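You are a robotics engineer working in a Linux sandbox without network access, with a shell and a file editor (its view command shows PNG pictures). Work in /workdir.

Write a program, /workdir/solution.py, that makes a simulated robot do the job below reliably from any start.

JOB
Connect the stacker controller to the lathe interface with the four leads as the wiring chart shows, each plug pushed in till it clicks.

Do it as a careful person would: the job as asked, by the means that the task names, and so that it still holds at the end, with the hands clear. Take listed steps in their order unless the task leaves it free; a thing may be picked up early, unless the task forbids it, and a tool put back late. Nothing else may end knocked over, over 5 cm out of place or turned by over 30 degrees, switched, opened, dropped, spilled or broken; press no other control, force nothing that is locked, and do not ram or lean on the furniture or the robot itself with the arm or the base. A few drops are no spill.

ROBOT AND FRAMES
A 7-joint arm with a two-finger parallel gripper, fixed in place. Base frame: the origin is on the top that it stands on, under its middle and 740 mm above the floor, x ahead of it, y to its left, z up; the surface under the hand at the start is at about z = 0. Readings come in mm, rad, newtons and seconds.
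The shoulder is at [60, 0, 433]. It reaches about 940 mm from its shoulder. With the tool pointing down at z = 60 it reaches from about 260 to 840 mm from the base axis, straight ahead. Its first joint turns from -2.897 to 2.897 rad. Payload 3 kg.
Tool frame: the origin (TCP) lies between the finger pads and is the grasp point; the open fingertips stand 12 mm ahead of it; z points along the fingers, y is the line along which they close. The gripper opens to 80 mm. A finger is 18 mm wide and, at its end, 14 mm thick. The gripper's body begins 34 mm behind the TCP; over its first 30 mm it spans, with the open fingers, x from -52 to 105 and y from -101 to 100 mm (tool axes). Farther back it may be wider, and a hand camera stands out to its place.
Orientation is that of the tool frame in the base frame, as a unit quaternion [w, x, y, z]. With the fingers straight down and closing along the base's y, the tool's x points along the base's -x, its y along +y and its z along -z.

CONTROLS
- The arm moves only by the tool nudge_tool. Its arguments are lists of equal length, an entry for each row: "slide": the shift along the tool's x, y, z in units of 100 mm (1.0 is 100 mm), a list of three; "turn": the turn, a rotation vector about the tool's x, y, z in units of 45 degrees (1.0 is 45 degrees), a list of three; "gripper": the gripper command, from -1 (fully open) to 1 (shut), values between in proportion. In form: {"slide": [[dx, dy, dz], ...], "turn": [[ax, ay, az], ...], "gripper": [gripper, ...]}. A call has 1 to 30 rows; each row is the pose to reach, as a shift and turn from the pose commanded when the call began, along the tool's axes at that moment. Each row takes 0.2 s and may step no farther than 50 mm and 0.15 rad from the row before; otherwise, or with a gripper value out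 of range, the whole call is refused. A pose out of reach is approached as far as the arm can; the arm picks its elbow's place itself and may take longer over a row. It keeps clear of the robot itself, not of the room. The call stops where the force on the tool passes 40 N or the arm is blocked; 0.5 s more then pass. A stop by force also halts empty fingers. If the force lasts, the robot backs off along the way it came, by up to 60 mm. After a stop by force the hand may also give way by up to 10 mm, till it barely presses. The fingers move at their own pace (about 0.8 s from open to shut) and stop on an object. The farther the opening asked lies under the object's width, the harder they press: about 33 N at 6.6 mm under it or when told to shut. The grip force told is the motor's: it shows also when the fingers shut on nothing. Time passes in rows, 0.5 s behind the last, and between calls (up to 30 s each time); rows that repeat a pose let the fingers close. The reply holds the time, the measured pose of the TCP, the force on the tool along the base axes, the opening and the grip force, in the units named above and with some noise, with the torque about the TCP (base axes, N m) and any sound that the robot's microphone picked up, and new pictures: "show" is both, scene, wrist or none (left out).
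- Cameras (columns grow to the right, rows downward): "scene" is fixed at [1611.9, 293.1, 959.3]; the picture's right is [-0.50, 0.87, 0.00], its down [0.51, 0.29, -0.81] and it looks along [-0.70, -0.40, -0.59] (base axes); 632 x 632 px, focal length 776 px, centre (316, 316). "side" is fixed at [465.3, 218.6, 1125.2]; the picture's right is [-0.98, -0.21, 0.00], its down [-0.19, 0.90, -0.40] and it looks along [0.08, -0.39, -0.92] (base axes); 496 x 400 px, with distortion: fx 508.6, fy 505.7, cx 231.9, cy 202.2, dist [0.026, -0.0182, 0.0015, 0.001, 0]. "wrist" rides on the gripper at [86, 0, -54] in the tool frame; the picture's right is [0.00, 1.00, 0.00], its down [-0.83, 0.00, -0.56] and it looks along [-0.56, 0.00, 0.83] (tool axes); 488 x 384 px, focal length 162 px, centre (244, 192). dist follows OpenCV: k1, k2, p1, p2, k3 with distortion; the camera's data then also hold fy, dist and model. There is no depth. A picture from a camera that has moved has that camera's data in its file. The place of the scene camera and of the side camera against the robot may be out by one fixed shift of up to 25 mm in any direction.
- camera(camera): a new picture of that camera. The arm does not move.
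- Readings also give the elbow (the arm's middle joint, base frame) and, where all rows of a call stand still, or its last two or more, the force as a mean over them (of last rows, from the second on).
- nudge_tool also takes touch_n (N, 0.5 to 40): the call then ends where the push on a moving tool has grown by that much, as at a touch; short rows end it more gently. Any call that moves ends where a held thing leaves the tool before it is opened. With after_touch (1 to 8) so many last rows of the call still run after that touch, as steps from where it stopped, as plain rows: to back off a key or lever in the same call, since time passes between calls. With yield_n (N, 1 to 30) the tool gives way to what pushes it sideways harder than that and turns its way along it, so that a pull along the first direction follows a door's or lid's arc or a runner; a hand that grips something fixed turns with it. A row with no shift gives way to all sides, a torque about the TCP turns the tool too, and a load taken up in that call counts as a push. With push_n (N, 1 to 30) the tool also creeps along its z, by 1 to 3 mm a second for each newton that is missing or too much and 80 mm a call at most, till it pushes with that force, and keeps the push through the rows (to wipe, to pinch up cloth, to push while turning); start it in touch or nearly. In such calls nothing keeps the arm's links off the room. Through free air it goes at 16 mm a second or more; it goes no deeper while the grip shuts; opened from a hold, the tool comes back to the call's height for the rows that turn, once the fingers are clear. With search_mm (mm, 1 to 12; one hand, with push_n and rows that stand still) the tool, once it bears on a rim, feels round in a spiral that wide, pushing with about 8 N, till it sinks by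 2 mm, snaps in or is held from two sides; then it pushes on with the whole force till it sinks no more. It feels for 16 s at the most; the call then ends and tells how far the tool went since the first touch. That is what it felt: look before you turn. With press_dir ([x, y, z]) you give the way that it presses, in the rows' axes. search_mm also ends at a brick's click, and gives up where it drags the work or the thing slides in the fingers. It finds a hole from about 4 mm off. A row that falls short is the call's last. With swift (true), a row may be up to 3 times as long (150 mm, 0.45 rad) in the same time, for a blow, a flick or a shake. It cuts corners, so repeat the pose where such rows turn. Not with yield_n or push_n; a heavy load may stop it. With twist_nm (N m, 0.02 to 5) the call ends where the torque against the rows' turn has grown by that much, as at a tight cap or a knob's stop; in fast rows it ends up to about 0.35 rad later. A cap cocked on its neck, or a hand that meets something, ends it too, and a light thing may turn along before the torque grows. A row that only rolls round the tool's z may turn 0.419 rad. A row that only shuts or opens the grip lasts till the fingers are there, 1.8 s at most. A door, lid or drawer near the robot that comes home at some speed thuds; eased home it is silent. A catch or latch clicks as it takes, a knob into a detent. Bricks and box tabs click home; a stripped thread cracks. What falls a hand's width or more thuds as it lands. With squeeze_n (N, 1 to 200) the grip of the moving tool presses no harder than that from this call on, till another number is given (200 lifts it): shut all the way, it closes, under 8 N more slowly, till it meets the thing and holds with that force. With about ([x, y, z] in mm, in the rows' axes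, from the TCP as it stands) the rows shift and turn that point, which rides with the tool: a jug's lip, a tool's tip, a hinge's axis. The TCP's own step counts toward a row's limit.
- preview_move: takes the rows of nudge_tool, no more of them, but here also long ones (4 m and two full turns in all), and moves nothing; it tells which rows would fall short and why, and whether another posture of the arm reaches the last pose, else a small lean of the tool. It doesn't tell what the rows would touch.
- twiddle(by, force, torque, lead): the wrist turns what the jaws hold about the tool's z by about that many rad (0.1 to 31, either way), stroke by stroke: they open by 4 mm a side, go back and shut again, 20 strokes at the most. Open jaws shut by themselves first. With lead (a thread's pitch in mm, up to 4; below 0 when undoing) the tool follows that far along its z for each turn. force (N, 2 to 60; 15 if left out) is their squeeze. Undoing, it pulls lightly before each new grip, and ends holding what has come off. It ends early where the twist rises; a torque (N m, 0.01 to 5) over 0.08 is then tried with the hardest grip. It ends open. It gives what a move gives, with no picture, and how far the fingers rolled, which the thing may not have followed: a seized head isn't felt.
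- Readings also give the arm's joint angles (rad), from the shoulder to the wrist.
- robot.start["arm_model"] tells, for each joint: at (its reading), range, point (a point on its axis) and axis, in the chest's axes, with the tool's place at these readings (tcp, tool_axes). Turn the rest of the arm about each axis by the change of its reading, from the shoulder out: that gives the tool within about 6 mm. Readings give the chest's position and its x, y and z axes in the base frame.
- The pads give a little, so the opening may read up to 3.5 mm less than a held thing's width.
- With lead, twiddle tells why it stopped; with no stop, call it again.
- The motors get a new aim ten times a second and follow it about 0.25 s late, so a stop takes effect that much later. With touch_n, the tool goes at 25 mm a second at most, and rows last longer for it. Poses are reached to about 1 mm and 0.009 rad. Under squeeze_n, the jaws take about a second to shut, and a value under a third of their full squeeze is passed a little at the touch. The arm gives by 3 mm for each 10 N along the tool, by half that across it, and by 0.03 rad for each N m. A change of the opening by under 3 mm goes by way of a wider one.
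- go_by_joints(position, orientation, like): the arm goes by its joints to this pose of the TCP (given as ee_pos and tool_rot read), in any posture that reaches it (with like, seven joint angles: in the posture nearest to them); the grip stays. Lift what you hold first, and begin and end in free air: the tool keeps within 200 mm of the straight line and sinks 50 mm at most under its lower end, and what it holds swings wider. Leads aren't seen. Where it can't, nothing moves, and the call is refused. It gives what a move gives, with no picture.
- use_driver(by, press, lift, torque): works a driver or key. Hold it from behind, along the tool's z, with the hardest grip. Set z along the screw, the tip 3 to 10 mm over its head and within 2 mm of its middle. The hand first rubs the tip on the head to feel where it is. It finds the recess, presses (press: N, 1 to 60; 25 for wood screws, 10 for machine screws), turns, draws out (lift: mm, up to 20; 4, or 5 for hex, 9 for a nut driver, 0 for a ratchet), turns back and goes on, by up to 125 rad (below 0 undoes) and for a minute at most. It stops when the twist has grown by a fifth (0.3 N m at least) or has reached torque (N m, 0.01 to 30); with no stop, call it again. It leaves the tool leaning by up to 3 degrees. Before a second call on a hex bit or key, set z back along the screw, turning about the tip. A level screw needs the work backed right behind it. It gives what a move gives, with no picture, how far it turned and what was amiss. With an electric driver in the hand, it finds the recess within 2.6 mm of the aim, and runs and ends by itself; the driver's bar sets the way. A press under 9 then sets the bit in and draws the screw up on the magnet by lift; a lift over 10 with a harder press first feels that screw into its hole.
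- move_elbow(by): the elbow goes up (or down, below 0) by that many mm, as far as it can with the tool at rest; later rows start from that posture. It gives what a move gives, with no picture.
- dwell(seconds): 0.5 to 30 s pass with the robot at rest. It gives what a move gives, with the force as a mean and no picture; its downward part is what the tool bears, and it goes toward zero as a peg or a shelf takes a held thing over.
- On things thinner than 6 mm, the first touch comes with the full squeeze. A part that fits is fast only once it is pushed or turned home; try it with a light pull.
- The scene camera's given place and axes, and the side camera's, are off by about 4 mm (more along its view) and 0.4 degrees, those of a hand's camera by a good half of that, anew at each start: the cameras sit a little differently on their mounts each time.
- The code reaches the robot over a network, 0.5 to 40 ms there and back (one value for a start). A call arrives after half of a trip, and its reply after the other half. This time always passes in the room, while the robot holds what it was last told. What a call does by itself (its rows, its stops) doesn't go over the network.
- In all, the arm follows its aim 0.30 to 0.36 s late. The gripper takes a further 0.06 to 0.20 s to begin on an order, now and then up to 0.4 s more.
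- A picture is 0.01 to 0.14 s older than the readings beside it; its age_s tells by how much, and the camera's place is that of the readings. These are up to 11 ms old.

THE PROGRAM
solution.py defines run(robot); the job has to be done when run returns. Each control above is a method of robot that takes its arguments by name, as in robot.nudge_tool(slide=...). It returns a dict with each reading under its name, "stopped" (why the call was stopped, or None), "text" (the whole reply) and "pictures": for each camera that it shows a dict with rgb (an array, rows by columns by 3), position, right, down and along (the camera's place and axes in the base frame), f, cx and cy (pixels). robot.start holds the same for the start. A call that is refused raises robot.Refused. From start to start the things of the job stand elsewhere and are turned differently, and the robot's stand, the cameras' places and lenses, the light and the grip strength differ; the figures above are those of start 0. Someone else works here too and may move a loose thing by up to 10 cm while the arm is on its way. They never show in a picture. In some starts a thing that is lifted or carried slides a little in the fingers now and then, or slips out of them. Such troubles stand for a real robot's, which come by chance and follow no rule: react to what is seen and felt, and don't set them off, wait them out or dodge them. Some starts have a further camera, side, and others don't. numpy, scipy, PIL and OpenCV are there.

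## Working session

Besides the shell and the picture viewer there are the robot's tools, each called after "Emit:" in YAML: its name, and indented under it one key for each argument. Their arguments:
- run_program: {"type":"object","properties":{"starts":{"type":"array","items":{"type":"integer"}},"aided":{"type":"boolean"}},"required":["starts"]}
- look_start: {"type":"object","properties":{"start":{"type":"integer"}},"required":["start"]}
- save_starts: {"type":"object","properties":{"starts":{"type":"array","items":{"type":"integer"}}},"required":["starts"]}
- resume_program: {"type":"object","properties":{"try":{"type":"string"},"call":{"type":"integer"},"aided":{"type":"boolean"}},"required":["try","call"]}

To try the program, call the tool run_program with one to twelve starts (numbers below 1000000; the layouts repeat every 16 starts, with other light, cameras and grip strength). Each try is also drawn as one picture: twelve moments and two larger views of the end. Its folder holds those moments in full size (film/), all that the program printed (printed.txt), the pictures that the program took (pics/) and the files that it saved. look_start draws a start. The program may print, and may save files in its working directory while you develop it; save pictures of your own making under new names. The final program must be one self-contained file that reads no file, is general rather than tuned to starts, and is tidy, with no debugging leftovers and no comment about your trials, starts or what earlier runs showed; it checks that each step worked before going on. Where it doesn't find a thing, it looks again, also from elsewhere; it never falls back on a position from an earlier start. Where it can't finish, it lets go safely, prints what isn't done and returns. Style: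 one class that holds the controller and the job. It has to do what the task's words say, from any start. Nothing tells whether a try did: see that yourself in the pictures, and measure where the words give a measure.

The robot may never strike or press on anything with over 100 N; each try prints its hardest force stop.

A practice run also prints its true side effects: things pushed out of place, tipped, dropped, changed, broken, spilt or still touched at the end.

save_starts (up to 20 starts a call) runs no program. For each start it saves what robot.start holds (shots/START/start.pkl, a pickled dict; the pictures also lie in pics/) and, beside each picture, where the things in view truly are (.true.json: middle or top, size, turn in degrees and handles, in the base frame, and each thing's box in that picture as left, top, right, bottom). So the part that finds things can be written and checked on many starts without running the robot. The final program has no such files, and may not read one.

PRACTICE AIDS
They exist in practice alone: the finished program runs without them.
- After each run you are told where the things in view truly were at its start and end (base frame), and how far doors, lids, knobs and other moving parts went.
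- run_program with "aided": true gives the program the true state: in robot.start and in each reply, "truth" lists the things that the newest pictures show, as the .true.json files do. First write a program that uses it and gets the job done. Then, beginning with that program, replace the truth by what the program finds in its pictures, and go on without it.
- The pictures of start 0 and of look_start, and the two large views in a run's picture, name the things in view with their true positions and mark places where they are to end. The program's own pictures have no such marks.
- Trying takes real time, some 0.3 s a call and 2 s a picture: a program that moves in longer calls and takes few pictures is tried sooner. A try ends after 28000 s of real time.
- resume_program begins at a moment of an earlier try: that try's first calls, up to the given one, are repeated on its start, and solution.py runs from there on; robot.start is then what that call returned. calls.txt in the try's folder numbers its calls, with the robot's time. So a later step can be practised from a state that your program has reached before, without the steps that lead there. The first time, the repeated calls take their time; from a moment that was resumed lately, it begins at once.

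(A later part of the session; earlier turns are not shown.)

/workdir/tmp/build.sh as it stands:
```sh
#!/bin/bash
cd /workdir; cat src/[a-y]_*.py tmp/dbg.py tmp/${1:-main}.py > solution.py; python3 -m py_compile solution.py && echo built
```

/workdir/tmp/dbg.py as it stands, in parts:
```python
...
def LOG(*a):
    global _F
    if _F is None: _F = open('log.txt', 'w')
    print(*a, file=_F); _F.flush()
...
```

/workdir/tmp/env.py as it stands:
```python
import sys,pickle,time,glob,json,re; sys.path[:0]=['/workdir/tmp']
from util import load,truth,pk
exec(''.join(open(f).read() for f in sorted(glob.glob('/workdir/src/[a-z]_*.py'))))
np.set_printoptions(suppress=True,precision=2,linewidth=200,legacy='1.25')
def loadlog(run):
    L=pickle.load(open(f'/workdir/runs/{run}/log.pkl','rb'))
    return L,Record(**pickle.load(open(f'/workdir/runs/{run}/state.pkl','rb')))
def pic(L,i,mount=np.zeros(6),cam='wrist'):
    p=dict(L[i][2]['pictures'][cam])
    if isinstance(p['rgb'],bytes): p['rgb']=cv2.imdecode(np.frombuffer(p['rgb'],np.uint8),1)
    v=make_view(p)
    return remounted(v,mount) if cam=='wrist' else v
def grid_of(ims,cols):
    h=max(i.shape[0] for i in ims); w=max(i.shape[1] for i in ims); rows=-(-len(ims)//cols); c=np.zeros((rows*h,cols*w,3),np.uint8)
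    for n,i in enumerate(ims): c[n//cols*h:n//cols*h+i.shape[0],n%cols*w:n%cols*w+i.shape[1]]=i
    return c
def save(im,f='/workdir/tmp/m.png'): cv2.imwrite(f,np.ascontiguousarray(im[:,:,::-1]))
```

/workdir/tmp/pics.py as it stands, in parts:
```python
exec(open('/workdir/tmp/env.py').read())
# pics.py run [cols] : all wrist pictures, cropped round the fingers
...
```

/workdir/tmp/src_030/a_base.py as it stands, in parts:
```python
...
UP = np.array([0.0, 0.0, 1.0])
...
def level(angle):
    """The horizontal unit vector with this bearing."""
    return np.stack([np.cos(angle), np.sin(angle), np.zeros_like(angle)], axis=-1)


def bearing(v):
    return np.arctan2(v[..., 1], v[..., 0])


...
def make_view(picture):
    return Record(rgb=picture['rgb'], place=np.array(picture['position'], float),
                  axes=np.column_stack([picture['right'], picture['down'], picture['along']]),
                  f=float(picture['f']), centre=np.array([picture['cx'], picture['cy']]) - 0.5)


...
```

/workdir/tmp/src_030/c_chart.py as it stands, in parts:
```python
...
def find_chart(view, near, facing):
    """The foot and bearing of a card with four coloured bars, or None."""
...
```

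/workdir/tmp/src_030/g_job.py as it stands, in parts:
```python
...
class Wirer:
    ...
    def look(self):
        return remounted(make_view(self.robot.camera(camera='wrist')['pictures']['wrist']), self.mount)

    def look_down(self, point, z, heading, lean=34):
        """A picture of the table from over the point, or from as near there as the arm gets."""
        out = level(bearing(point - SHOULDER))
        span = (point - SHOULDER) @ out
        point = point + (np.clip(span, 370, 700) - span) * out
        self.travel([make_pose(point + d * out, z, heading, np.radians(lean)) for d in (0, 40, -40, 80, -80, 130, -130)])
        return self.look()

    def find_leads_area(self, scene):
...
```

Emit:
run_program:
  starts: [40,41,42,43,44,45,46,47,48,49,50,51]

```text
start 40: the program ran to its end; ended at 36 s after 17 calls; force stops 0; side effects: none; picture: runs/030_start40/film.png
truly, at the start (base frame, mm): yellow lead middle [472.0, -287.0, 3.0]; yellow plug middle [756.0, -300.0, 7.0], turned -93.0 degrees; yellow plug middle [189.0, -290.0, 7.0], turned -89.0 degrees; blue lead middle [472.0, -58.0, 3.0]; blue plug middle [752.0, -112.0, 7.0], turned -100.0 degrees; blue plug middle [193.0, -4.0, 7.0], turned -100.0 degrees; red lead middle [327.0, -278.0, 5.0]; red plug middle [552.0, -130.0, 7.0], turned -42.0 degrees; red plug middle [52.0, -314.0, 7.0], turned -88.0 degrees; green lead middle [318.0, -225.0, 3.0]; green plug middle [602.0, -241.0, 7.0], turned -92.0 degrees; green plug middle [34.0, -211.0, 7.0], turned -92.0 degrees
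truly, at the end (base frame, mm): yellow lead middle [472.0, -287.0, 3.0]; yellow plug middle [756.0, -300.0, 7.0], turned -93.0 degrees; yellow plug middle [189.0, -290.0, 7.0], turned -89.0 degrees; blue lead middle [472.0, -58.0, 3.0]; blue plug middle [752.0, -112.0, 7.0], turned -100.0 degrees; blue plug middle [193.0, -4.0, 7.0], turned -100.0 degrees; red lead middle [327.0, -278.0, 5.0]; red plug middle [552.0, -130.0, 7.0], turned -42.0 degrees; red plug middle [52.0, -314.0, 7.0], turned -88.0 degrees; green lead middle [318.0, -225.0, 3.0]; green plug middle [602.0, -241.0, 7.0], turned -92.0 degrees; green plug middle [34.0, -211.0, 7.0], turned -92.0 degrees; wiring chart middle [898.0, -492.0, 133.0], turned 175.0 degrees
Stopped: the boxes were not found.
Not done: no lead is connected.
steps 0
real 51 calls 17

start 41: the program ran to its end; ended at 689 s after 264 calls; force stops 0; side effects: none; picture: runs/030_start41/film.png
truly, at the start (base frame, mm): yellow lead middle [470.0, -247.0, 4.0]; yellow plug middle [749.0, -295.0, 7.0], turned -91.0 degrees; yellow plug middle [191.0, -207.0, 7.0], turned -88.0 degrees; blue lead middle [492.0, -106.0, 3.0]; blue plug middle [776.0, -95.0, 7.0], turned -87.0 degrees; blue plug middle [207.0, -116.0, 7.0], turned -87.0 degrees; red lead middle [500.0, -201.0, 4.0]; red plug middle [782.0, -183.0, 7.0], turned -81.0 degrees; red plug middle [233.0, -152.0, 7.0], turned 179.0 degrees; green lead middle [371.0, -249.0, 5.0]; green plug middle [643.0, -176.0, 8.0], turned -155.0 degrees; green plug middle [89.0, -260.0, 7.0], turned -94.0 degrees
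truly, at the end (base frame, mm): yellow lead middle [408.0, -253.0, 34.0]; yellow plug middle [609.0, -335.0, 50.0], turned -178.0 degrees; yellow plug middle [290.0, -335.0, 50.0], turned 142.0 degrees; blue lead middle [382.0, -224.0, 22.0]; blue plug middle [560.0, -335.0, 50.0], turned -73.0 degrees; blue plug middle [190.0, -335.0, 50.0], turned 31.0 degrees; red lead middle [479.0, -209.0, 28.0]; red plug middle [510.0, -335.0, 50.0], turned -173.0 degrees; red plug middle [341.0, -334.0, 50.0], turned 20.0 degrees; green lead middle [311.0, -236.0, 28.0]; green plug middle [460.0, -335.0, 50.0], turned 180.0 degrees; green plug middle [240.0, -334.0, 50.0], turned 37.0 degrees
Trying again: there is no room for the fingers at the green lead.
All four leads are connected as the chart shows.
steps 11
real 817 calls 264

start 42: the program ran to its end; ended at 581 s after 216 calls; force stops 0; side effects: none; picture: runs/030_start42/film.png
truly, at the start (base frame, mm): yellow lead middle [362.0, -455.0, 3.0]; yellow plug middle [554.0, -665.0, 7.0], turned -137.0 degrees; yellow plug middle [170.0, -244.0, 7.0], turned -136.0 degrees; blue lead middle [473.0, -378.0, 5.0]; blue plug middle [644.0, -597.0, 7.0], turned 58.0 degrees; blue plug middle [313.0, -149.0, 7.0], turned -130.0 degrees; red lead middle [255.0, -435.0, 3.0]; red plug middle [450.0, -642.0, 7.0], turned -136.0 degrees; red plug middle [61.0, -227.0, 7.0], turned -136.0 degrees; green lead middle [425.0, -331.0, 3.0]; green plug middle [655.0, -499.0, 7.0], turned -122.0 degrees; green plug middle [197.0, -161.0, 7.0], turned -125.0 degrees
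truly, at the end (base frame, mm): yellow lead middle [346.0, -426.0, 22.0]; yellow plug middle [372.0, -632.0, 50.0], turned -39.0 degrees; yellow plug middle [145.0, -406.0, 50.0], turned -37.0 degrees; blue lead middle [291.0, -386.0, 31.0]; blue plug middle [336.0, -597.0, 50.0], turned -45.0 degrees; blue plug middle [75.0, -335.0, 49.0], turned 21.0 degrees; red lead middle [348.0, -404.0, 22.0]; red plug middle [301.0, -562.0, 50.0], turned 157.0 degrees; red plug middle [181.0, -441.0, 50.0], turned -139.0 degrees; green lead middle [289.0, -352.0, 23.0]; green plug middle [266.0, -526.0, 50.0], turned -110.0 degrees; green plug middle [110.0, -371.0, 49.0], turned 133.0 degrees
Trying again: the lead slipped out of the fingers.
All four leads are connected as the chart shows.
steps 10
real 601 calls 216

start 43: the program ran to its end; ended at 697 s after 250 calls; force stops 0; side effects: none; picture: runs/030_start43/film.png
truly, at the start (base frame, mm): yellow lead middle [566.0, -119.0, 3.0]; yellow plug middle [846.0, -73.0, 7.0], turned -82.0 degrees; yellow plug middle [283.0, -156.0, 7.0], turned -80.0 degrees; blue lead middle [606.0, -35.0, 5.0]; blue plug middle [885.0, -28.0, 7.0], turned 101.0 degrees; blue plug middle [347.0, 56.0, 7.0], turned -127.0 degrees; red lead middle [506.0, -96.0, 4.0]; red plug middle [788.0, -122.0, 7.0], turned -94.0 degrees; red plug middle [224.0, -71.0, 7.0], turned -96.0 degrees; green lead middle [573.0, 30.0, 3.0]; green plug middle [854.0, 81.0, 7.0], turned -76.0 degrees; green plug middle [295.0, -31.0, 7.0], turned -78.0 degrees
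truly, at the end (base frame, mm): yellow lead middle [584.0, -61.0, 23.0]; yellow plug middle [760.0, -185.0, 50.0], turned -24.0 degrees; yellow plug middle [440.0, -185.0, 50.0], turned -108.0 degrees; blue lead middle [539.0, -74.0, 24.0]; blue plug middle [710.0, -185.0, 50.0], turned 0.0 degrees; blue plug middle [340.0, -185.0, 50.0], turned -58.0 degrees; red lead middle [554.0, -45.0, 25.0]; red plug middle [660.0, -184.0, 49.0], turned -178.0 degrees; red plug middle [490.0, -185.0, 50.0], turned 123.0 degrees; green lead middle [511.0, -45.0, 23.0]; green plug middle [610.0, -185.0, 50.0], turned -81.0 degrees; green plug middle [390.0, -185.0, 50.0], turned 110.0 degrees
Trying again: the fingers landed on something.
Trying again: there is no room for the fingers at the yellow lead.
All four leads are connected as the chart shows.
steps 12
real 739 calls 250

start 44: the program ran to its end; ended at 747 s after 253 calls; force stops 0; side effects: none; picture: runs/030_start44/film.png
truly, at the start (base frame, mm): yellow lead middle [509.0, -228.0, 4.0]; yellow plug middle [792.0, -219.0, 7.0], turned -85.0 degrees; yellow plug middle [226.0, -228.0, 7.0], turned -91.0 degrees; blue lead middle [399.0, -163.0, 6.0]; blue plug middle [680.0, -116.0, 7.0], turned -85.0 degrees; blue plug middle [117.0, -195.0, 7.0], turned 89.0 degrees; red lead middle [583.0, -224.0, 3.0]; red plug middle [856.0, -157.0, 7.0], turned -78.0 degrees; red plug middle [309.0, -279.0, 7.0], turned -87.0 degrees; green lead middle [419.0, -179.0, 3.0]; green plug middle [700.0, -167.0, 7.0], turned -78.0 degrees; green plug middle [139.0, -158.0, 7.0], turned -90.0 degrees
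truly, at the end (base frame, mm): yellow lead middle [486.0, -211.0, 22.0]; yellow plug middle [660.0, -335.0, 50.0], turned -133.0 degrees; yellow plug middle [340.0, -335.0, 50.0], turned 163.0 degrees; blue lead middle [429.0, -223.0, 25.0]; blue plug middle [610.0, -335.0, 50.0], turned 169.0 degrees; blue plug middle [240.0, -335.0, 50.0], turned -1.0 degrees; red lead middle [448.0, -196.0, 21.0]; red plug middle [560.0, -335.0, 50.0], turned -79.0 degrees; red plug middle [390.0, -334.0, 50.0], turned -180.0 degrees; green lead middle [416.0, -200.0, 28.0]; green plug middle [510.0, -335.0, 50.0], turned 124.0 degrees; green plug middle [290.0, -334.0, 50.0], turned -131.0 degrees
All four leads are connected as the chart shows.
steps 11
real 912 calls 253

start 45: the program ran to its end; ended at 694 s after 257 calls; force stops 0; side effects: none; picture: runs/030_start45/film.png
truly, at the start (base frame, mm): yellow lead middle [367.0, -250.0, 3.0]; yellow plug middle [648.0, -206.0, 7.0], turned -80.0 degrees; yellow plug middle [85.0, -293.0, 7.0], turned -80.0 degrees; blue lead middle [552.0, -188.0, 3.0]; blue plug middle [832.0, -149.0, 7.0], turned -84.0 degrees; blue plug middle [274.0, -236.0, 7.0], turned -84.0 degrees; red lead middle [534.0, -283.0, 3.0]; red plug middle [815.0, -244.0, 7.0], turned -81.0 degrees; red plug middle [252.0, -322.0, 7.0], turned -81.0 degrees; green lead middle [520.0, -184.0, 4.0]; green plug middle [804.0, -200.0, 7.0], turned -91.0 degrees; green plug middle [238.0, -173.0, 7.0], turned -89.0 degrees
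truly, at the end (base frame, mm): yellow lead middle [479.0, -213.0, 24.0]; yellow plug middle [660.0, -335.0, 49.0], turned -179.0 degrees; yellow plug middle [340.0, -335.0, 50.0], turned 161.0 degrees; blue lead middle [433.0, -218.0, 27.0]; blue plug middle [610.0, -335.0, 50.0], turned -5.0 degrees; blue plug middle [240.0, -335.0, 50.0], turned 171.0 degrees; red lead middle [463.0, -190.0, 22.0]; red plug middle [560.0, -335.0, 49.0], turned -112.0 degrees; red plug middle [390.0, -334.0, 50.0], turned -179.0 degrees; green lead middle [426.0, -202.0, 22.0]; green plug middle [510.0, -334.0, 49.0], turned -81.0 degrees; green plug middle [290.0, -335.0, 50.0], turned 180.0 degrees
Trying again: the lead slipped out of the fingers.
Trying again: the lead slipped out of the fingers.
All four leads are connected as the chart shows.
steps 10
real 731 calls 257

start 46: the program ran to its end; ended at 674 s after 233 calls; force stops 0; side effects: none; picture: runs/030_start46/film.png
truly, at the start (base frame, mm): yellow lead middle [543.0, 201.0, 4.0]; yellow plug middle [696.0, 441.0, 7.0], turned -35.0 degrees; yellow plug middle [397.0, -42.0, 7.0], turned -35.0 degrees; blue lead middle [400.0, 271.0, 3.0]; blue plug middle [599.0, 475.0, 7.0], turned -43.0 degrees; blue plug middle [201.0, 68.0, 7.0], turned -43.0 degrees; red lead middle [523.0, 197.0, 3.0]; red plug middle [728.0, 390.0, 7.0], turned -44.0 degrees; red plug middle [343.0, -21.0, 7.0], turned -34.0 degrees; green lead middle [419.0, 127.0, 3.0]; green plug middle [606.0, 342.0, 7.0], turned -39.0 degrees; green plug middle [234.0, -88.0, 7.0], turned -40.0 degrees
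truly, at the end (base frame, mm): yellow lead middle [496.0, 205.0, 24.0]; yellow plug middle [703.0, 230.0, 50.0], turned -50.0 degrees; yellow plug middle [477.0, 4.0, 50.0], turned -136.0 degrees; blue lead middle [455.0, 147.0, 25.0]; blue plug middle [668.0, 195.0, 50.0], turned -51.0 degrees; blue plug middle [406.0, -67.0, 50.0], turned 31.0 degrees; red lead middle [493.0, 220.0, 21.0]; red plug middle [633.0, 160.0, 50.0], turned -57.0 degrees; red plug middle [512.0, 40.0, 49.0], turned 112.0 degrees; green lead middle [423.0, 146.0, 24.0]; green plug middle [597.0, 124.0, 50.0], turned -5.0 degrees; green plug middle [442.0, -31.0, 49.0], turned 159.0 degrees
All four leads are connected as the chart shows.
steps 9
real 744 calls 233

start 47: the program ran to its end; ended at 40 s after 18 calls; force stops 0; side effects: none; picture: runs/030_start47/film.png
truly, at the start (base frame, mm): yellow lead middle [470.0, 103.0, 3.0]; yellow plug middle [682.0, 294.0, 7.0], turned -48.0 degrees; yellow plug middle [257.0, -86.0, 7.0], turned -47.0 degrees; blue lead middle [505.0, 281.0, 6.0]; blue plug middle [729.0, 452.0, 7.0], turned 121.0 degrees; blue plug middle [261.0, 145.0, 7.0], turned -78.0 degrees; red lead middle [575.0, 216.0, 3.0]; red plug middle [788.0, 405.0, 7.0], turned -47.0 degrees; red plug middle [362.0, 27.0, 7.0], turned -45.0 degrees; green lead middle [397.0, 238.0, 3.0]; green plug middle [599.0, 437.0, 7.0], turned -49.0 degrees; green plug middle [186.0, 50.0, 7.0], turned -58.0 degrees
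truly, at the end (base frame, mm): yellow lead middle [470.0, 103.0, 3.0]; yellow plug middle [682.0, 294.0, 7.0], turned -48.0 degrees; yellow plug middle [257.0, -86.0, 7.0], turned -47.0 degrees; blue lead middle [505.0, 281.0, 6.0]; blue plug middle [729.0, 452.0, 7.0], turned 121.0 degrees; blue plug middle [261.0, 145.0, 7.0], turned -78.0 degrees; red lead middle [575.0, 216.0, 3.0]; red plug middle [788.0, 405.0, 7.0], turned -47.0 degrees; red plug middle [362.0, 27.0, 7.0], turned -45.0 degrees; green lead middle [397.0, 238.0, 3.0]; green plug middle [599.0, 437.0, 7.0], turned -49.0 degrees; green plug middle [186.0, 50.0, 7.0], turned -58.0 degrees; wiring chart middle [998.0, 355.0, 133.0], turned -129.0 degrees
Stopped: the boxes were not found.
Not done: no lead is connected.
steps 0
real 46 calls 18

start 48: the program ran to its end; ended at 562 s after 196 calls; force stops 0; side effects: none; picture: runs/030_start48/film.png
truly, at the start (base frame, mm): yellow lead middle [552.0, -181.0, 3.0]; yellow plug middle [830.0, -125.0, 7.0], turned -86.0 degrees; yellow plug middle [271.0, -225.0, 7.0], turned -80.0 degrees; blue lead middle [540.0, -150.0, 5.0]; blue plug middle [818.0, -208.0, 7.0], turned -95.0 degrees; blue plug middle [260.0, -97.0, 7.0], turned -96.0 degrees; red lead middle [399.0, -288.0, 3.0]; red plug middle [682.0, -309.0, 7.0], turned -93.0 degrees; red plug middle [115.0, -266.0, 7.0], turned -93.0 degrees; green lead middle [432.0, -138.0, 3.0]; green plug middle [712.0, -127.0, 7.0], turned -95.0 degrees; green plug middle [151.0, -136.0, 7.0], turned -101.0 degrees
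truly, at the end (base frame, mm): yellow lead middle [483.0, -211.0, 22.0]; yellow plug middle [660.0, -335.0, 50.0], turned -38.0 degrees; yellow plug middle [340.0, -335.0, 50.0], turned 41.0 degrees; blue lead middle [438.0, -222.0, 25.0]; blue plug middle [610.0, -335.0, 50.0], turned -105.0 degrees; blue plug middle [240.0, -335.0, 50.0], turned 180.0 degrees; red lead middle [479.0, -189.0, 22.0]; red plug middle [560.0, -335.0, 50.0], turned -59.0 degrees; red plug middle [390.0, -334.0, 49.0], turned 75.0 degrees; green lead middle [404.0, -194.0, 24.0]; green plug middle [510.0, -334.0, 49.0], turned -91.0 degrees; green plug middle [290.0, -335.0, 50.0], turned 176.0 degrees
All four leads are connected as the chart shows.
steps 8
real 609 calls 196

start 49: the program ran to its end; ended at 702 s after 247 calls; force stops 0; side effects: none; picture: runs/030_start49/film.png
truly, at the start (base frame, mm): yellow lead middle [337.0, 304.0, 3.0]; yellow plug middle [364.0, 586.0, 7.0], turned -4.0 degrees; yellow plug middle [311.0, 23.0, 7.0], turned 0.0 degrees; blue lead middle [197.0, 308.0, 4.0]; blue plug middle [164.0, 556.0, 7.0], turned 153.0 degrees; blue plug middle [266.0, 53.0, 7.0], turned -10.0 degrees; red lead middle [300.0, 409.0, 4.0]; red plug middle [268.0, 690.0, 7.0], turned 8.0 degrees; red plug middle [339.0, 128.0, 7.0], turned -2.0 degrees; green lead middle [202.0, 327.0, 3.0]; green plug middle [202.0, 611.0, 7.0], turned 0.0 degrees; green plug middle [192.0, 44.0, 7.0], turned -1.0 degrees
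truly, at the end (base frame, mm): yellow lead middle [256.0, 450.0, 22.0]; yellow plug middle [385.0, 610.0, 50.0], turned -90.0 degrees; yellow plug middle [385.0, 290.0, 50.0], turned -107.0 degrees; blue lead middle [269.0, 375.0, 29.0]; blue plug middle [385.0, 560.0, 50.0], turned 90.0 degrees; blue plug middle [384.0, 190.0, 50.0], turned 90.0 degrees; red lead middle [241.0, 421.0, 23.0]; red plug middle [385.0, 510.0, 50.0], turned 90.0 degrees; red plug middle [385.0, 340.0, 50.0], turned 90.0 degrees; green lead middle [245.0, 353.0, 25.0]; green plug middle [384.0, 460.0, 50.0], turned 48.0 degrees; green plug middle [385.0, 240.0, 50.0], turned 180.0 degrees
Trying again: the lead slipped out of the fingers.
All four leads are connected as the chart shows.
steps 10
real 783 calls 247

start 50: the program ran to its end; ended at 1396 s after 449 calls; force stops 0; side effects: none; picture: runs/030_start50/film.png
truly, at the start (base frame, mm): yellow lead middle [401.0, -244.0, 3.0]; yellow plug middle [686.0, -232.0, 7.0], turned -86.0 degrees; yellow plug middle [117.0, -255.0, 7.0], turned -86.0 degrees; blue lead middle [361.0, -167.0, 3.0]; blue plug middle [644.0, -153.0, 7.0], turned -78.0 degrees; blue plug middle [78.0, -165.0, 7.0], turned -89.0 degrees; red lead middle [342.0, -344.0, 3.0]; red plug middle [626.0, -356.0, 7.0], turned -92.0 degrees; red plug middle [57.0, -331.0, 7.0], turned -91.0 degrees; green lead middle [385.0, -205.0, 7.0]; green plug middle [650.0, -114.0, 7.0], turned 116.0 degrees; green plug middle [108.0, -212.0, 7.0], turned -104.0 degrees
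truly, at the end (base frame, mm): yellow lead middle [397.0, -257.0, 22.0]; yellow plug middle [560.0, -384.0, 50.0], turned -152.0 degrees; yellow plug middle [240.0, -384.0, 50.0], turned 142.0 degrees; blue lead middle [335.0, -271.0, 25.0]; blue plug middle [510.0, -384.0, 49.0], turned -1.0 degrees; blue plug middle [141.0, -384.0, 49.0], turned 97.0 degrees; red lead middle [371.0, -240.0, 18.0]; red plug middle [460.0, -384.0, 49.0], turned -101.0 degrees; red plug middle [290.0, -384.0, 49.0], turned 80.0 degrees; green lead middle [246.0, -279.0, 34.0]; green plug middle [410.0, -384.0, 50.0], turned 124.0 degrees; green plug middle [190.0, -384.0, 50.0], turned -69.0 degrees
Trying again: the lead caught on something.
Trying again: the fingers landed on something.
Trying again: the green plug did not enter its socket.
All four leads are connected as the chart shows.
steps 21
real 1543 calls 449

start 51: the program ran to its end; ended at 534 s after 195 calls; force stops 0; side effects: none; picture: runs/030_start51/film.png
truly, at the start (base frame, mm): yellow lead middle [455.0, -315.0, 3.0]; yellow plug middle [739.0, -304.0, 7.0], turned -87.0 degrees; yellow plug middle [171.0, -326.0, 7.0], turned -86.0 degrees; blue lead middle [515.0, -64.0, 3.0]; blue plug middle [799.0, -54.0, 7.0], turned -87.0 degrees; blue plug middle [230.0, -74.0, 7.0], turned -87.0 degrees; red lead middle [322.0, -304.0, 3.0]; red plug middle [606.0, -292.0, 7.0], turned -87.0 degrees; red plug middle [37.0, -316.0, 7.0], turned -86.0 degrees; green lead middle [449.0, -153.0, 3.0]; green plug middle [732.0, -122.0, 7.0], turned -82.0 degrees; green plug middle [166.0, -185.0, 7.0], turned -83.0 degrees
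truly, at the end (base frame, mm): yellow lead middle [450.0, -207.0, 22.0]; yellow plug middle [610.0, -335.0, 50.0], turned -16.0 degrees; yellow plug middle [290.0, -335.0, 50.0], turned -37.0 degrees; blue lead middle [377.0, -218.0, 28.0]; blue plug middle [560.0, -335.0, 50.0], turned -175.0 degrees; blue plug middle [190.0, -334.0, 50.0], turned -59.0 degrees; red lead middle [426.0, -190.0, 20.0]; red plug middle [510.0, -335.0, 50.0], turned -153.0 degrees; red plug middle [340.0, -335.0, 50.0], turned 107.0 degrees; green lead middle [361.0, -194.0, 25.0]; green plug middle [460.0, -335.0, 50.0], turned 104.0 degrees; green plug middle [240.0, -335.0, 50.0], turned 180.0 degrees
All four leads are connected as the chart shows.
steps 8
real 530 calls 195
```

```bash
cd /workdir; for s in 40 47; do grep -v "^   #" runs/030_start$s/log.txt | cut -c1-250 | head -8; grep "nudge\|go_by" runs/030_start$s/log.txt | cut -c1-90; done; python3 - <<'EOF'
exec(open('/workdir/tmp/env.py').read())
ims=[]
for r in ('030_start40','030_start47'):
    L,S=loadlog(r)
    for i in [i for i,x in enumerate(L) if x[0]=='camera'][:4]:
        im=cv2.resize(pic(L,i).rgb,None,fx=.75,fy=.75); cv2.putText(im,r[-2:]+' '+str(i),(5,20),0,.6,(255,255,0),2); ims.append(im)
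save(grid_of(ims,4))
EOF
```

```text
= find_work_area {middle=[ 403.6 -223.     0. ] along=<0.6,0.0>} (0.3s)
= find_chart {score=0.91 facing=1.48 foot=[ 920.6 -408.5    0. ]} (1.1s)
= find_socket_rows [] (1.5s)
= find_socket_rows [] (2.9s)
= find_socket_rows [] (1.5s)
= find_socket_rows [] (3.0s)
Traceback (most recent call last):
  File "solution.py", line 1627, in _wk2
   #1 nudge 19  t 6.3 [345.7, -235.8, 201.3] F [0.1, 0.2, 0.1] w 21.4 j [-0.6  0.  -0.1  2
= find_work_area {middle=[527.7 181.8   0. ] along=<40.2,0.0>} (0.2s)
= find_chart {score=0.95 facing=2.47 foot=[939.2 385.3   0. ]} (1.0s)
= find_socket_rows [] (1.4s)
= find_socket_rows [] (2.7s)
= find_socket_rows [] (1.5s)
= find_socket_rows [] (2.9s)
Traceback (most recent call last):
  File "solution.py", line 1627, in _wk2
   #1 nudge 13  t 5.1 [433.9, 210.9, 237.6] F [-0.5, 0.2, -0.6] w 22.0 j [ 0.5  0.1  0.   
```

View /workdir/tmp/m.png

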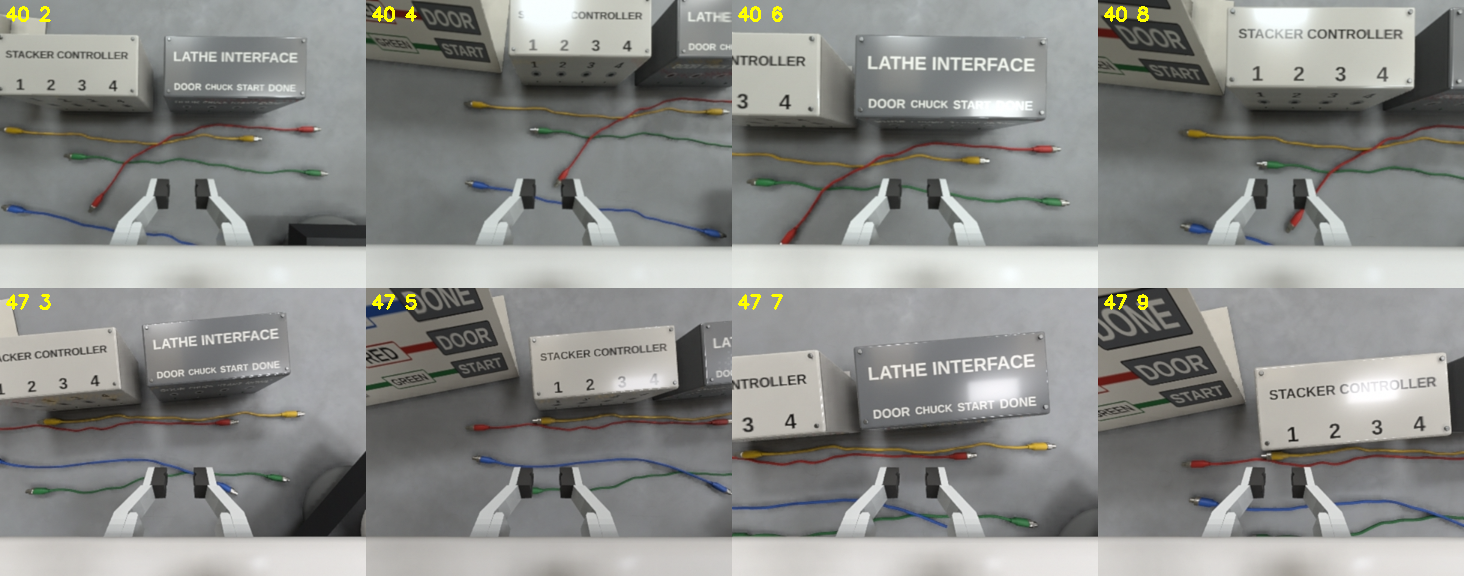

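```bash
cd /workdir && for r in runs/02[135]_* runs/030_*; do echo -n "${r:5} "; grep "^= find_socket_rows" $r/log.txt | sed 's/.*rows //' | grep -o "score=[0-9.]*\|^\[\]" | tr '\n' ' '; grep "^= fit_boxes" $r/log.txt | grep -o "spread=[0-9.]* count=[0-9]*" | tr '\n' ' '; grep "^= best_pairing" $r/log.txt | sed 's/.*], //; s/] .*//' | tr '\n' ' '; echo; done | sed 's/score=//g; s/spread=//g; s/count=//g; s/_start/:/' | column -c 200
```

```text
bash: column: command not found
```

```bash
cd /workdir && cat > tmp/survey.py <<'EOF'
def main(w):
    scene = make_view(w.robot.start['pictures']['scene'])
    area = w.find_leads_area(scene)
    side = np.cross(UP, area.along)
    facing = bearing(side * np.sign(side @ (scene.place - area.middle)))
    w.chart = find_chart(scene, area.middle, facing)
    w.area, w.facing = area, facing
    alongs = [-130, 180]
    for z, out, lean in ((200, 50, 34), (140, 170, 45), (140, 90, 45), (140, 10, 45)):
        for along in alongs:
            try: w.look_down(area.middle + along * area.along + out * level(facing), z, facing + np.pi, lean)
            except Setback: LOG('skip'); w.look()
        alongs.reverse()
EOF
tmp/build.sh survey
```

```text
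built
```

Emit:
run_program:
  starts: [40,47,16,17,18,20,21,22,23,26,27,30]

```text
start 40: the program ran to its end; ended at 22 s after 16 calls; force stops 0; side effects: none; picture: runs/031_start40/film.png
truly, at the start (base frame, mm): yellow lead middle [472.0, -287.0, 3.0]; yellow plug middle [756.0, -300.0, 7.0], turned -93.0 degrees; yellow plug middle [189.0, -290.0, 7.0], turned -89.0 degrees; blue lead middle [472.0, -58.0, 3.0]; blue plug middle [752.0, -112.0, 7.0], turned -100.0 degrees; blue plug middle [193.0, -4.0, 7.0], turned -100.0 degrees; red lead middle [327.0, -278.0, 5.0]; red plug middle [552.0, -130.0, 7.0], turned -42.0 degrees; red plug middle [52.0, -314.0, 7.0], turned -88.0 degrees; green lead middle [318.0, -225.0, 3.0]; green plug middle [602.0, -241.0, 7.0], turned -92.0 degrees; green plug middle [34.0, -211.0, 7.0], turned -92.0 degrees
truly, at the end (base frame, mm): yellow lead middle [472.0, -287.0, 3.0]; yellow plug middle [756.0, -300.0, 7.0], turned -93.0 degrees; yellow plug middle [189.0, -290.0, 7.0], turned -89.0 degrees; blue lead middle [472.0, -58.0, 3.0]; blue plug middle [752.0, -112.0, 7.0], turned -100.0 degrees; blue plug middle [193.0, -4.0, 7.0], turned -100.0 degrees; red lead middle [327.0, -278.0, 5.0]; red plug middle [552.0, -130.0, 7.0], turned -42.0 degrees; red plug middle [52.0, -314.0, 7.0], turned -88.0 degrees; green lead middle [318.0, -225.0, 3.0]; green plug middle [602.0, -241.0, 7.0], turned -92.0 degrees; green plug middle [34.0, -211.0, 7.0], turned -92.0 degrees
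real 13 calls 16

start 47: the program ran to its end; ended at 26 s after 17 calls; force stops 0; side effects: none; picture: runs/031_start47/film.png
truly, at the start (base frame, mm): yellow lead middle [470.0, 103.0, 3.0]; yellow plug middle [682.0, 294.0, 7.0], turned -48.0 degrees; yellow plug middle [257.0, -86.0, 7.0], turned -47.0 degrees; blue lead middle [505.0, 281.0, 6.0]; blue plug middle [729.0, 452.0, 7.0], turned 121.0 degrees; blue plug middle [261.0, 145.0, 7.0], turned -78.0 degrees; red lead middle [575.0, 216.0, 3.0]; red plug middle [788.0, 405.0, 7.0], turned -47.0 degrees; red plug middle [362.0, 27.0, 7.0], turned -45.0 degrees; green lead middle [397.0, 238.0, 3.0]; green plug middle [599.0, 437.0, 7.0], turned -49.0 degrees; green plug middle [186.0, 50.0, 7.0], turned -58.0 degrees
truly, at the end (base frame, mm): yellow lead middle [470.0, 103.0, 3.0]; yellow plug middle [682.0, 294.0, 7.0], turned -48.0 degrees; yellow plug middle [257.0, -86.0, 7.0], turned -47.0 degrees; blue lead middle [505.0, 281.0, 6.0]; blue plug middle [729.0, 452.0, 7.0], turned 121.0 degrees; blue plug middle [261.0, 145.0, 7.0], turned -78.0 degrees; red lead middle [575.0, 216.0, 3.0]; red plug middle [788.0, 405.0, 7.0], turned -47.0 degrees; red plug middle [362.0, 27.0, 7.0], turned -45.0 degrees; green lead middle [397.0, 238.0, 3.0]; green plug middle [599.0, 437.0, 7.0], turned -49.0 degrees; green plug middle [186.0, 50.0, 7.0], turned -58.0 degrees
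real 15 calls 17

start 16: the program ran to its end; ended at 23 s after 16 calls; force stops 0; side effects: none; picture: runs/031_start16/film.png
truly, at the start (base frame, mm): yellow lead middle [552.0, -181.0, 3.0]; yellow plug middle [830.0, -125.0, 7.0], turned -86.0 degrees; yellow plug middle [271.0, -225.0, 7.0], turned -80.0 degrees; blue lead middle [540.0, -150.0, 5.0]; blue plug middle [818.0, -208.0, 7.0], turned -95.0 degrees; blue plug middle [260.0, -97.0, 7.0], turned -96.0 degrees; red lead middle [399.0, -288.0, 3.0]; red plug middle [682.0, -309.0, 7.0], turned -93.0 degrees; red plug middle [115.0, -266.0, 7.0], turned -93.0 degrees; green lead middle [432.0, -138.0, 3.0]; green plug middle [712.0, -127.0, 7.0], turned -95.0 degrees; green plug middle [151.0, -136.0, 7.0], turned -101.0 degrees
truly, at the end (base frame, mm): yellow lead middle [552.0, -181.0, 3.0]; yellow plug middle [830.0, -125.0, 7.0], turned -86.0 degrees; yellow plug middle [271.0, -225.0, 7.0], turned -80.0 degrees; blue lead middle [540.0, -150.0, 5.0]; blue plug middle [818.0, -208.0, 7.0], turned -95.0 degrees; blue plug middle [260.0, -97.0, 7.0], turned -96.0 degrees; red lead middle [399.0, -288.0, 3.0]; red plug middle [682.0, -309.0, 7.0], turned -93.0 degrees; red plug middle [115.0, -266.0, 7.0], turned -93.0 degrees; green lead middle [432.0, -138.0, 3.0]; green plug middle [712.0, -127.0, 7.0], turned -95.0 degrees; green plug middle [151.0, -136.0, 7.0], turned -101.0 degrees
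real 12 calls 16

start 17: the program ran to its end; ended at 25 s after 17 calls; force stops 0; side effects: none; picture: runs/031_start17/film.png
truly, at the start (base frame, mm): yellow lead middle [337.0, 304.0, 3.0]; yellow plug middle [364.0, 586.0, 7.0], turned -4.0 degrees; yellow plug middle [311.0, 23.0, 7.0], turned 0.0 degrees; blue lead middle [197.0, 308.0, 4.0]; blue plug middle [164.0, 556.0, 7.0], turned 153.0 degrees; blue plug middle [266.0, 53.0, 7.0], turned -10.0 degrees; red lead middle [300.0, 409.0, 4.0]; red plug middle [268.0, 690.0, 7.0], turned 8.0 degrees; red plug middle [339.0, 128.0, 7.0], turned -2.0 degrees; green lead middle [202.0, 327.0, 3.0]; green plug middle [202.0, 611.0, 7.0], turned 0.0 degrees; green plug middle [192.0, 44.0, 7.0], turned -1.0 degrees
truly, at the end (base frame, mm): yellow lead middle [337.0, 304.0, 3.0]; yellow plug middle [364.0, 586.0, 7.0], turned -4.0 degrees; yellow plug middle [311.0, 23.0, 7.0], turned 0.0 degrees; blue lead middle [197.0, 308.0, 4.0]; blue plug middle [164.0, 556.0, 7.0], turned 153.0 degrees; blue plug middle [266.0, 53.0, 7.0], turned -10.0 degrees; red lead middle [300.0, 409.0, 4.0]; red plug middle [268.0, 690.0, 7.0], turned 8.0 degrees; red plug middle [339.0, 128.0, 7.0], turned -2.0 degrees; green lead middle [202.0, 327.0, 3.0]; green plug middle [202.0, 611.0, 7.0], turned 0.0 degrees; green plug middle [192.0, 44.0, 7.0], turned -1.0 degrees
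real 15 calls 17

start 18: the program ran to its end; ended at 22 s after 16 calls; force stops 0; side effects: none; picture: runs/031_start18/film.png
truly, at the start (base frame, mm): yellow lead middle [401.0, -244.0, 3.0]; yellow plug middle [686.0, -233.0, 7.0], turned -86.0 degrees; yellow plug middle [117.0, -255.0, 7.0], turned -86.0 degrees; blue lead middle [361.0, -168.0, 3.0]; blue plug middle [644.0, -153.0, 7.0], turned -78.0 degrees; blue plug middle [78.0, -165.0, 7.0], turned -89.0 degrees; red lead middle [342.0, -344.0, 3.0]; red plug middle [626.0, -356.0, 7.0], turned -92.0 degrees; red plug middle [57.0, -331.0, 7.0], turned -91.0 degrees; green lead middle [385.0, -205.0, 7.0]; green plug middle [650.0, -114.0, 7.0], turned 116.0 degrees; green plug middle [108.0, -212.0, 7.0], turned -104.0 degrees
truly, at the end (base frame, mm): yellow lead middle [401.0, -244.0, 3.0]; yellow plug middle [686.0, -233.0, 7.0], turned -86.0 degrees; yellow plug middle [117.0, -255.0, 7.0], turned -86.0 degrees; blue lead middle [361.0, -168.0, 3.0]; blue plug middle [644.0, -153.0, 7.0], turned -78.0 degrees; blue plug middle [78.0, -165.0, 7.0], turned -89.0 degrees; red lead middle [342.0, -344.0, 3.0]; red plug middle [626.0, -356.0, 7.0], turned -92.0 degrees; red plug middle [57.0, -331.0, 7.0], turned -91.0 degrees; green lead middle [385.0, -205.0, 7.0]; green plug middle [650.0, -114.0, 7.0], turned 116.0 degrees; green plug middle [108.0, -212.0, 7.0], turned -104.0 degrees
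real 11 calls 16

start 20: the program ran to its end; ended at 23 s after 16 calls; force stops 0; side effects: none; picture: runs/031_start20/film.png
truly, at the start (base frame, mm): yellow lead middle [434.0, -309.0, 4.0]; yellow plug middle [712.0, -327.0, 7.0], turned -83.0 degrees; yellow plug middle [155.0, -275.0, 7.0], turned -88.0 degrees; blue lead middle [405.0, -129.0, 3.0]; blue plug middle [689.0, -108.0, 7.0], turned -85.0 degrees; blue plug middle [121.0, -150.0, 7.0], turned -85.0 degrees; red lead middle [408.0, -286.0, 3.0]; red plug middle [683.0, -247.0, 7.0], turned -92.0 degrees; red plug middle [135.0, -332.0, 7.0], turned -94.0 degrees; green lead middle [283.0, -181.0, 3.0]; green plug middle [562.0, -127.0, 7.0], turned -66.0 degrees; green plug middle [4.0, -236.0, 7.0], turned -78.0 degrees
truly, at the end (base frame, mm): yellow lead middle [434.0, -309.0, 4.0]; yellow plug middle [712.0, -327.0, 7.0], turned -83.0 degrees; yellow plug middle [155.0, -275.0, 7.0], turned -88.0 degrees; blue lead middle [405.0, -129.0, 3.0]; blue plug middle [689.0, -108.0, 7.0], turned -85.0 degrees; blue plug middle [121.0, -150.0, 7.0], turned -85.0 degrees; red lead middle [408.0, -286.0, 3.0]; red plug middle [683.0, -247.0, 7.0], turned -92.0 degrees; red plug middle [135.0, -332.0, 7.0], turned -94.0 degrees; green lead middle [283.0, -181.0, 3.0]; green plug middle [562.0, -127.0, 7.0], turned -66.0 degrees; green plug middle [4.0, -236.0, 7.0], turned -78.0 degrees
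real 12 calls 16

start 21: the program ran to its end; ended at 23 s after 16 calls; force stops 0; side effects: none; picture: runs/031_start21/film.png
truly, at the start (base frame, mm): yellow lead middle [350.0, -206.0, 3.0]; yellow plug middle [634.0, -190.0, 7.0], turned -86.0 degrees; yellow plug middle [66.0, -221.0, 7.0], turned -85.0 degrees; blue lead middle [572.0, -9.0, 3.0]; blue plug middle [855.0, 20.0, 7.0], turned -83.0 degrees; blue plug middle [289.0, -39.0, 7.0], turned -83.0 degrees; red lead middle [552.0, -238.0, 3.0]; red plug middle [836.0, -234.0, 7.0], turned -88.0 degrees; red plug middle [267.0, -242.0, 7.0], turned -88.0 degrees; green lead middle [554.0, -109.0, 3.0]; green plug middle [837.0, -82.0, 7.0], turned -83.0 degrees; green plug middle [270.0, -137.0, 7.0], turned -83.0 degrees
truly, at the end (base frame, mm): yellow lead middle [350.0, -206.0, 3.0]; yellow plug middle [634.0, -190.0, 7.0], turned -86.0 degrees; yellow plug middle [66.0, -221.0, 7.0], turned -85.0 degrees; blue lead middle [572.0, -9.0, 3.0]; blue plug middle [855.0, 20.0, 7.0], turned -83.0 degrees; blue plug middle [289.0, -39.0, 7.0], turned -83.0 degrees; red lead middle [552.0, -238.0, 3.0]; red plug middle [836.0, -234.0, 7.0], turned -88.0 degrees; red plug middle [267.0, -242.0, 7.0], turned -88.0 degrees; green lead middle [554.0, -109.0, 3.0]; green plug middle [837.0, -82.0, 7.0], turned -83.0 degrees; green plug middle [270.0, -137.0, 7.0], turned -83.0 degrees
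real 13 calls 16

start 22: the program ran to its end; ended at 22 s after 16 calls; force stops 0; side effects: none; picture: runs/031_start22/film.png
truly, at the start (base frame, mm): yellow lead middle [569.0, -138.0, 3.0]; yellow plug middle [842.0, -194.0, 7.0], turned -95.0 degrees; yellow plug middle [294.0, -98.0, 7.0], turned -84.0 degrees; blue lead middle [458.0, 39.0, 3.0]; blue plug middle [743.0, 41.0, 7.0], turned -89.0 degrees; blue plug middle [174.0, 37.0, 7.0], turned -89.0 degrees; red lead middle [415.0, -152.0, 4.0]; red plug middle [698.0, -123.0, 7.0], turned -93.0 degrees; red plug middle [131.0, -171.0, 7.0], turned -82.0 degrees; green lead middle [472.0, -49.0, 3.0]; green plug middle [756.0, -56.0, 7.0], turned -90.0 degrees; green plug middle [187.0, -44.0, 7.0], turned -90.0 degrees
truly, at the end (base frame, mm): yellow lead middle [569.0, -138.0, 3.0]; yellow plug middle [842.0, -194.0, 7.0], turned -95.0 degrees; yellow plug middle [294.0, -98.0, 7.0], turned -84.0 degrees; blue lead middle [458.0, 39.0, 3.0]; blue plug middle [743.0, 41.0, 7.0], turned -89.0 degrees; blue plug middle [174.0, 37.0, 7.0], turned -89.0 degrees; red lead middle [415.0, -152.0, 4.0]; red plug middle [698.0, -123.0, 7.0], turned -93.0 degrees; red plug middle [131.0, -171.0, 7.0], turned -82.0 degrees; green lead middle [472.0, -49.0, 3.0]; green plug middle [756.0, -56.0, 7.0], turned -90.0 degrees; green plug middle [187.0, -44.0, 7.0], turned -90.0 degrees
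real 11 calls 16

start 23: the program ran to its end; ended at 22 s after 16 calls; force stops 0; side effects: none; picture: runs/031_start23/film.png
truly, at the start (base frame, mm): yellow lead middle [444.0, -225.0, 3.0]; yellow plug middle [729.0, -221.0, 7.0], turned -88.0 degrees; yellow plug middle [160.0, -228.0, 7.0], turned -88.0 degrees; blue lead middle [525.0, 11.0, 3.0]; blue plug middle [805.0, -37.0, 7.0], turned -99.0 degrees; blue plug middle [244.0, 59.0, 7.0], turned -99.0 degrees; red lead middle [508.0, -106.0, 3.0]; red plug middle [792.0, -120.0, 7.0], turned -92.0 degrees; red plug middle [224.0, -91.0, 7.0], turned -92.0 degrees; green lead middle [336.0, -144.0, 3.0]; green plug middle [621.0, -133.0, 7.0], turned -86.0 degrees; green plug middle [52.0, -156.0, 7.0], turned -87.0 degrees
truly, at the end (base frame, mm): yellow lead middle [444.0, -225.0, 3.0]; yellow plug middle [729.0, -221.0, 7.0], turned -88.0 degrees; yellow plug middle [160.0, -228.0, 7.0], turned -88.0 degrees; blue lead middle [525.0, 11.0, 3.0]; blue plug middle [805.0, -37.0, 7.0], turned -99.0 degrees; blue plug middle [244.0, 59.0, 7.0], turned -99.0 degrees; red lead middle [508.0, -106.0, 3.0]; red plug middle [792.0, -120.0, 7.0], turned -92.0 degrees; red plug middle [224.0, -91.0, 7.0], turned -92.0 degrees; green lead middle [336.0, -144.0, 3.0]; green plug middle [621.0, -133.0, 7.0], turned -86.0 degrees; green plug middle [52.0, -156.0, 7.0], turned -87.0 degrees
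real 13 calls 16

start 26: the program ran to its end; ended at 22 s after 16 calls; force stops 0; side effects: none; picture: runs/031_start26/film.png
truly, at the start (base frame, mm): yellow lead middle [362.0, -455.0, 3.0]; yellow plug middle [554.0, -665.0, 7.0], turned -137.0 degrees; yellow plug middle [170.0, -244.0, 7.0], turned -136.0 degrees; blue lead middle [473.0, -378.0, 5.0]; blue plug middle [644.0, -597.0, 7.0], turned 58.0 degrees; blue plug middle [313.0, -149.0, 7.0], turned -130.0 degrees; red lead middle [255.0, -435.0, 3.0]; red plug middle [450.0, -642.0, 7.0], turned -136.0 degrees; red plug middle [61.0, -227.0, 7.0], turned -136.0 degrees; green lead middle [425.0, -331.0, 3.0]; green plug middle [655.0, -499.0, 7.0], turned -122.0 degrees; green plug middle [197.0, -161.0, 7.0], turned -125.0 degrees
truly, at the end (base frame, mm): yellow lead middle [362.0, -455.0, 3.0]; yellow plug middle [554.0, -665.0, 7.0], turned -137.0 degrees; yellow plug middle [170.0, -244.0, 7.0], turned -136.0 degrees; blue lead middle [473.0, -378.0, 5.0]; blue plug middle [644.0, -597.0, 7.0], turned 58.0 degrees; blue plug middle [313.0, -149.0, 7.0], turned -130.0 degrees; red lead middle [255.0, -435.0, 3.0]; red plug middle [450.0, -642.0, 7.0], turned -136.0 degrees; red plug middle [61.0, -227.0, 7.0], turned -136.0 degrees; green lead middle [425.0, -331.0, 3.0]; green plug middle [655.0, -499.0, 7.0], turned -122.0 degrees; green plug middle [197.0, -161.0, 7.0], turned -125.0 degrees
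real 12 calls 16

start 27: the program ran to its end; ended at 24 s after 16 calls; force stops 0; side effects: none; picture: runs/031_start27/film.png
truly, at the start (base frame, mm): yellow lead middle [566.0, -119.0, 3.0]; yellow plug middle [846.0, -73.0, 7.0], turned -82.0 degrees; yellow plug middle [283.0, -156.0, 7.0], turned -80.0 degrees; blue lead middle [606.0, -35.0, 5.0]; blue plug middle [885.0, -28.0, 7.0], turned 101.0 degrees; blue plug middle [347.0, 56.0, 7.0], turned -127.0 degrees; red lead middle [506.0, -96.0, 4.0]; red plug middle [788.0, -122.0, 7.0], turned -94.0 degrees; red plug middle [224.0, -71.0, 7.0], turned -96.0 degrees; green lead middle [573.0, 30.0, 3.0]; green plug middle [854.0, 81.0, 7.0], turned -76.0 degrees; green plug middle [295.0, -31.0, 7.0], turned -78.0 degrees
truly, at the end (base frame, mm): yellow lead middle [566.0, -119.0, 3.0]; yellow plug middle [846.0, -73.0, 7.0], turned -82.0 degrees; yellow plug middle [283.0, -156.0, 7.0], turned -80.0 degrees; blue lead middle [606.0, -35.0, 5.0]; blue plug middle [885.0, -28.0, 7.0], turned 101.0 degrees; blue plug middle [347.0, 56.0, 7.0], turned -127.0 degrees; red lead middle [506.0, -96.0, 4.0]; red plug middle [788.0, -122.0, 7.0], turned -94.0 degrees; red plug middle [224.0, -71.0, 7.0], turned -96.0 degrees; green lead middle [573.0, 30.0, 3.0]; green plug middle [854.0, 81.0, 7.0], turned -76.0 degrees; green plug middle [295.0, -31.0, 7.0], turned -78.0 degrees
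real 13 calls 16

start 30: the program ran to its end; ended at 25 s after 17 calls; force stops 0; side effects: none; picture: runs/031_start30/film.png
truly, at the start (base frame, mm): yellow lead middle [543.0, 201.0, 4.0]; yellow plug middle [696.0, 441.0, 7.0], turned -35.0 degrees; yellow plug middle [397.0, -42.0, 7.0], turned -35.0 degrees; blue lead middle [400.0, 271.0, 3.0]; blue plug middle [599.0, 475.0, 7.0], turned -43.0 degrees; blue plug middle [201.0, 68.0, 7.0], turned -43.0 degrees; red lead middle [523.0, 197.0, 3.0]; red plug middle [728.0, 390.0, 7.0], turned -44.0 degrees; red plug middle [343.0, -21.0, 7.0], turned -34.0 degrees; green lead middle [419.0, 127.0, 3.0]; green plug middle [606.0, 342.0, 7.0], turned -39.0 degrees; green plug middle [234.0, -88.0, 7.0], turned -40.0 degrees
truly, at the end (base frame, mm): yellow lead middle [543.0, 201.0, 4.0]; yellow plug middle [696.0, 441.0, 7.0], turned -35.0 degrees; yellow plug middle [397.0, -42.0, 7.0], turned -35.0 degrees; blue lead middle [400.0, 271.0, 3.0]; blue plug middle [599.0, 475.0, 7.0], turned -43.0 degrees; blue plug middle [201.0, 68.0, 7.0], turned -43.0 degrees; red lead middle [523.0, 197.0, 3.0]; red plug middle [728.0, 390.0, 7.0], turned -44.0 degrees; red plug middle [343.0, -21.0, 7.0], turned -34.0 degrees; green lead middle [419.0, 127.0, 3.0]; green plug middle [606.0, 342.0, 7.0], turned -39.0 degrees; green plug middle [234.0, -88.0, 7.0], turned -40.0 degrees
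real 14 calls 17
```

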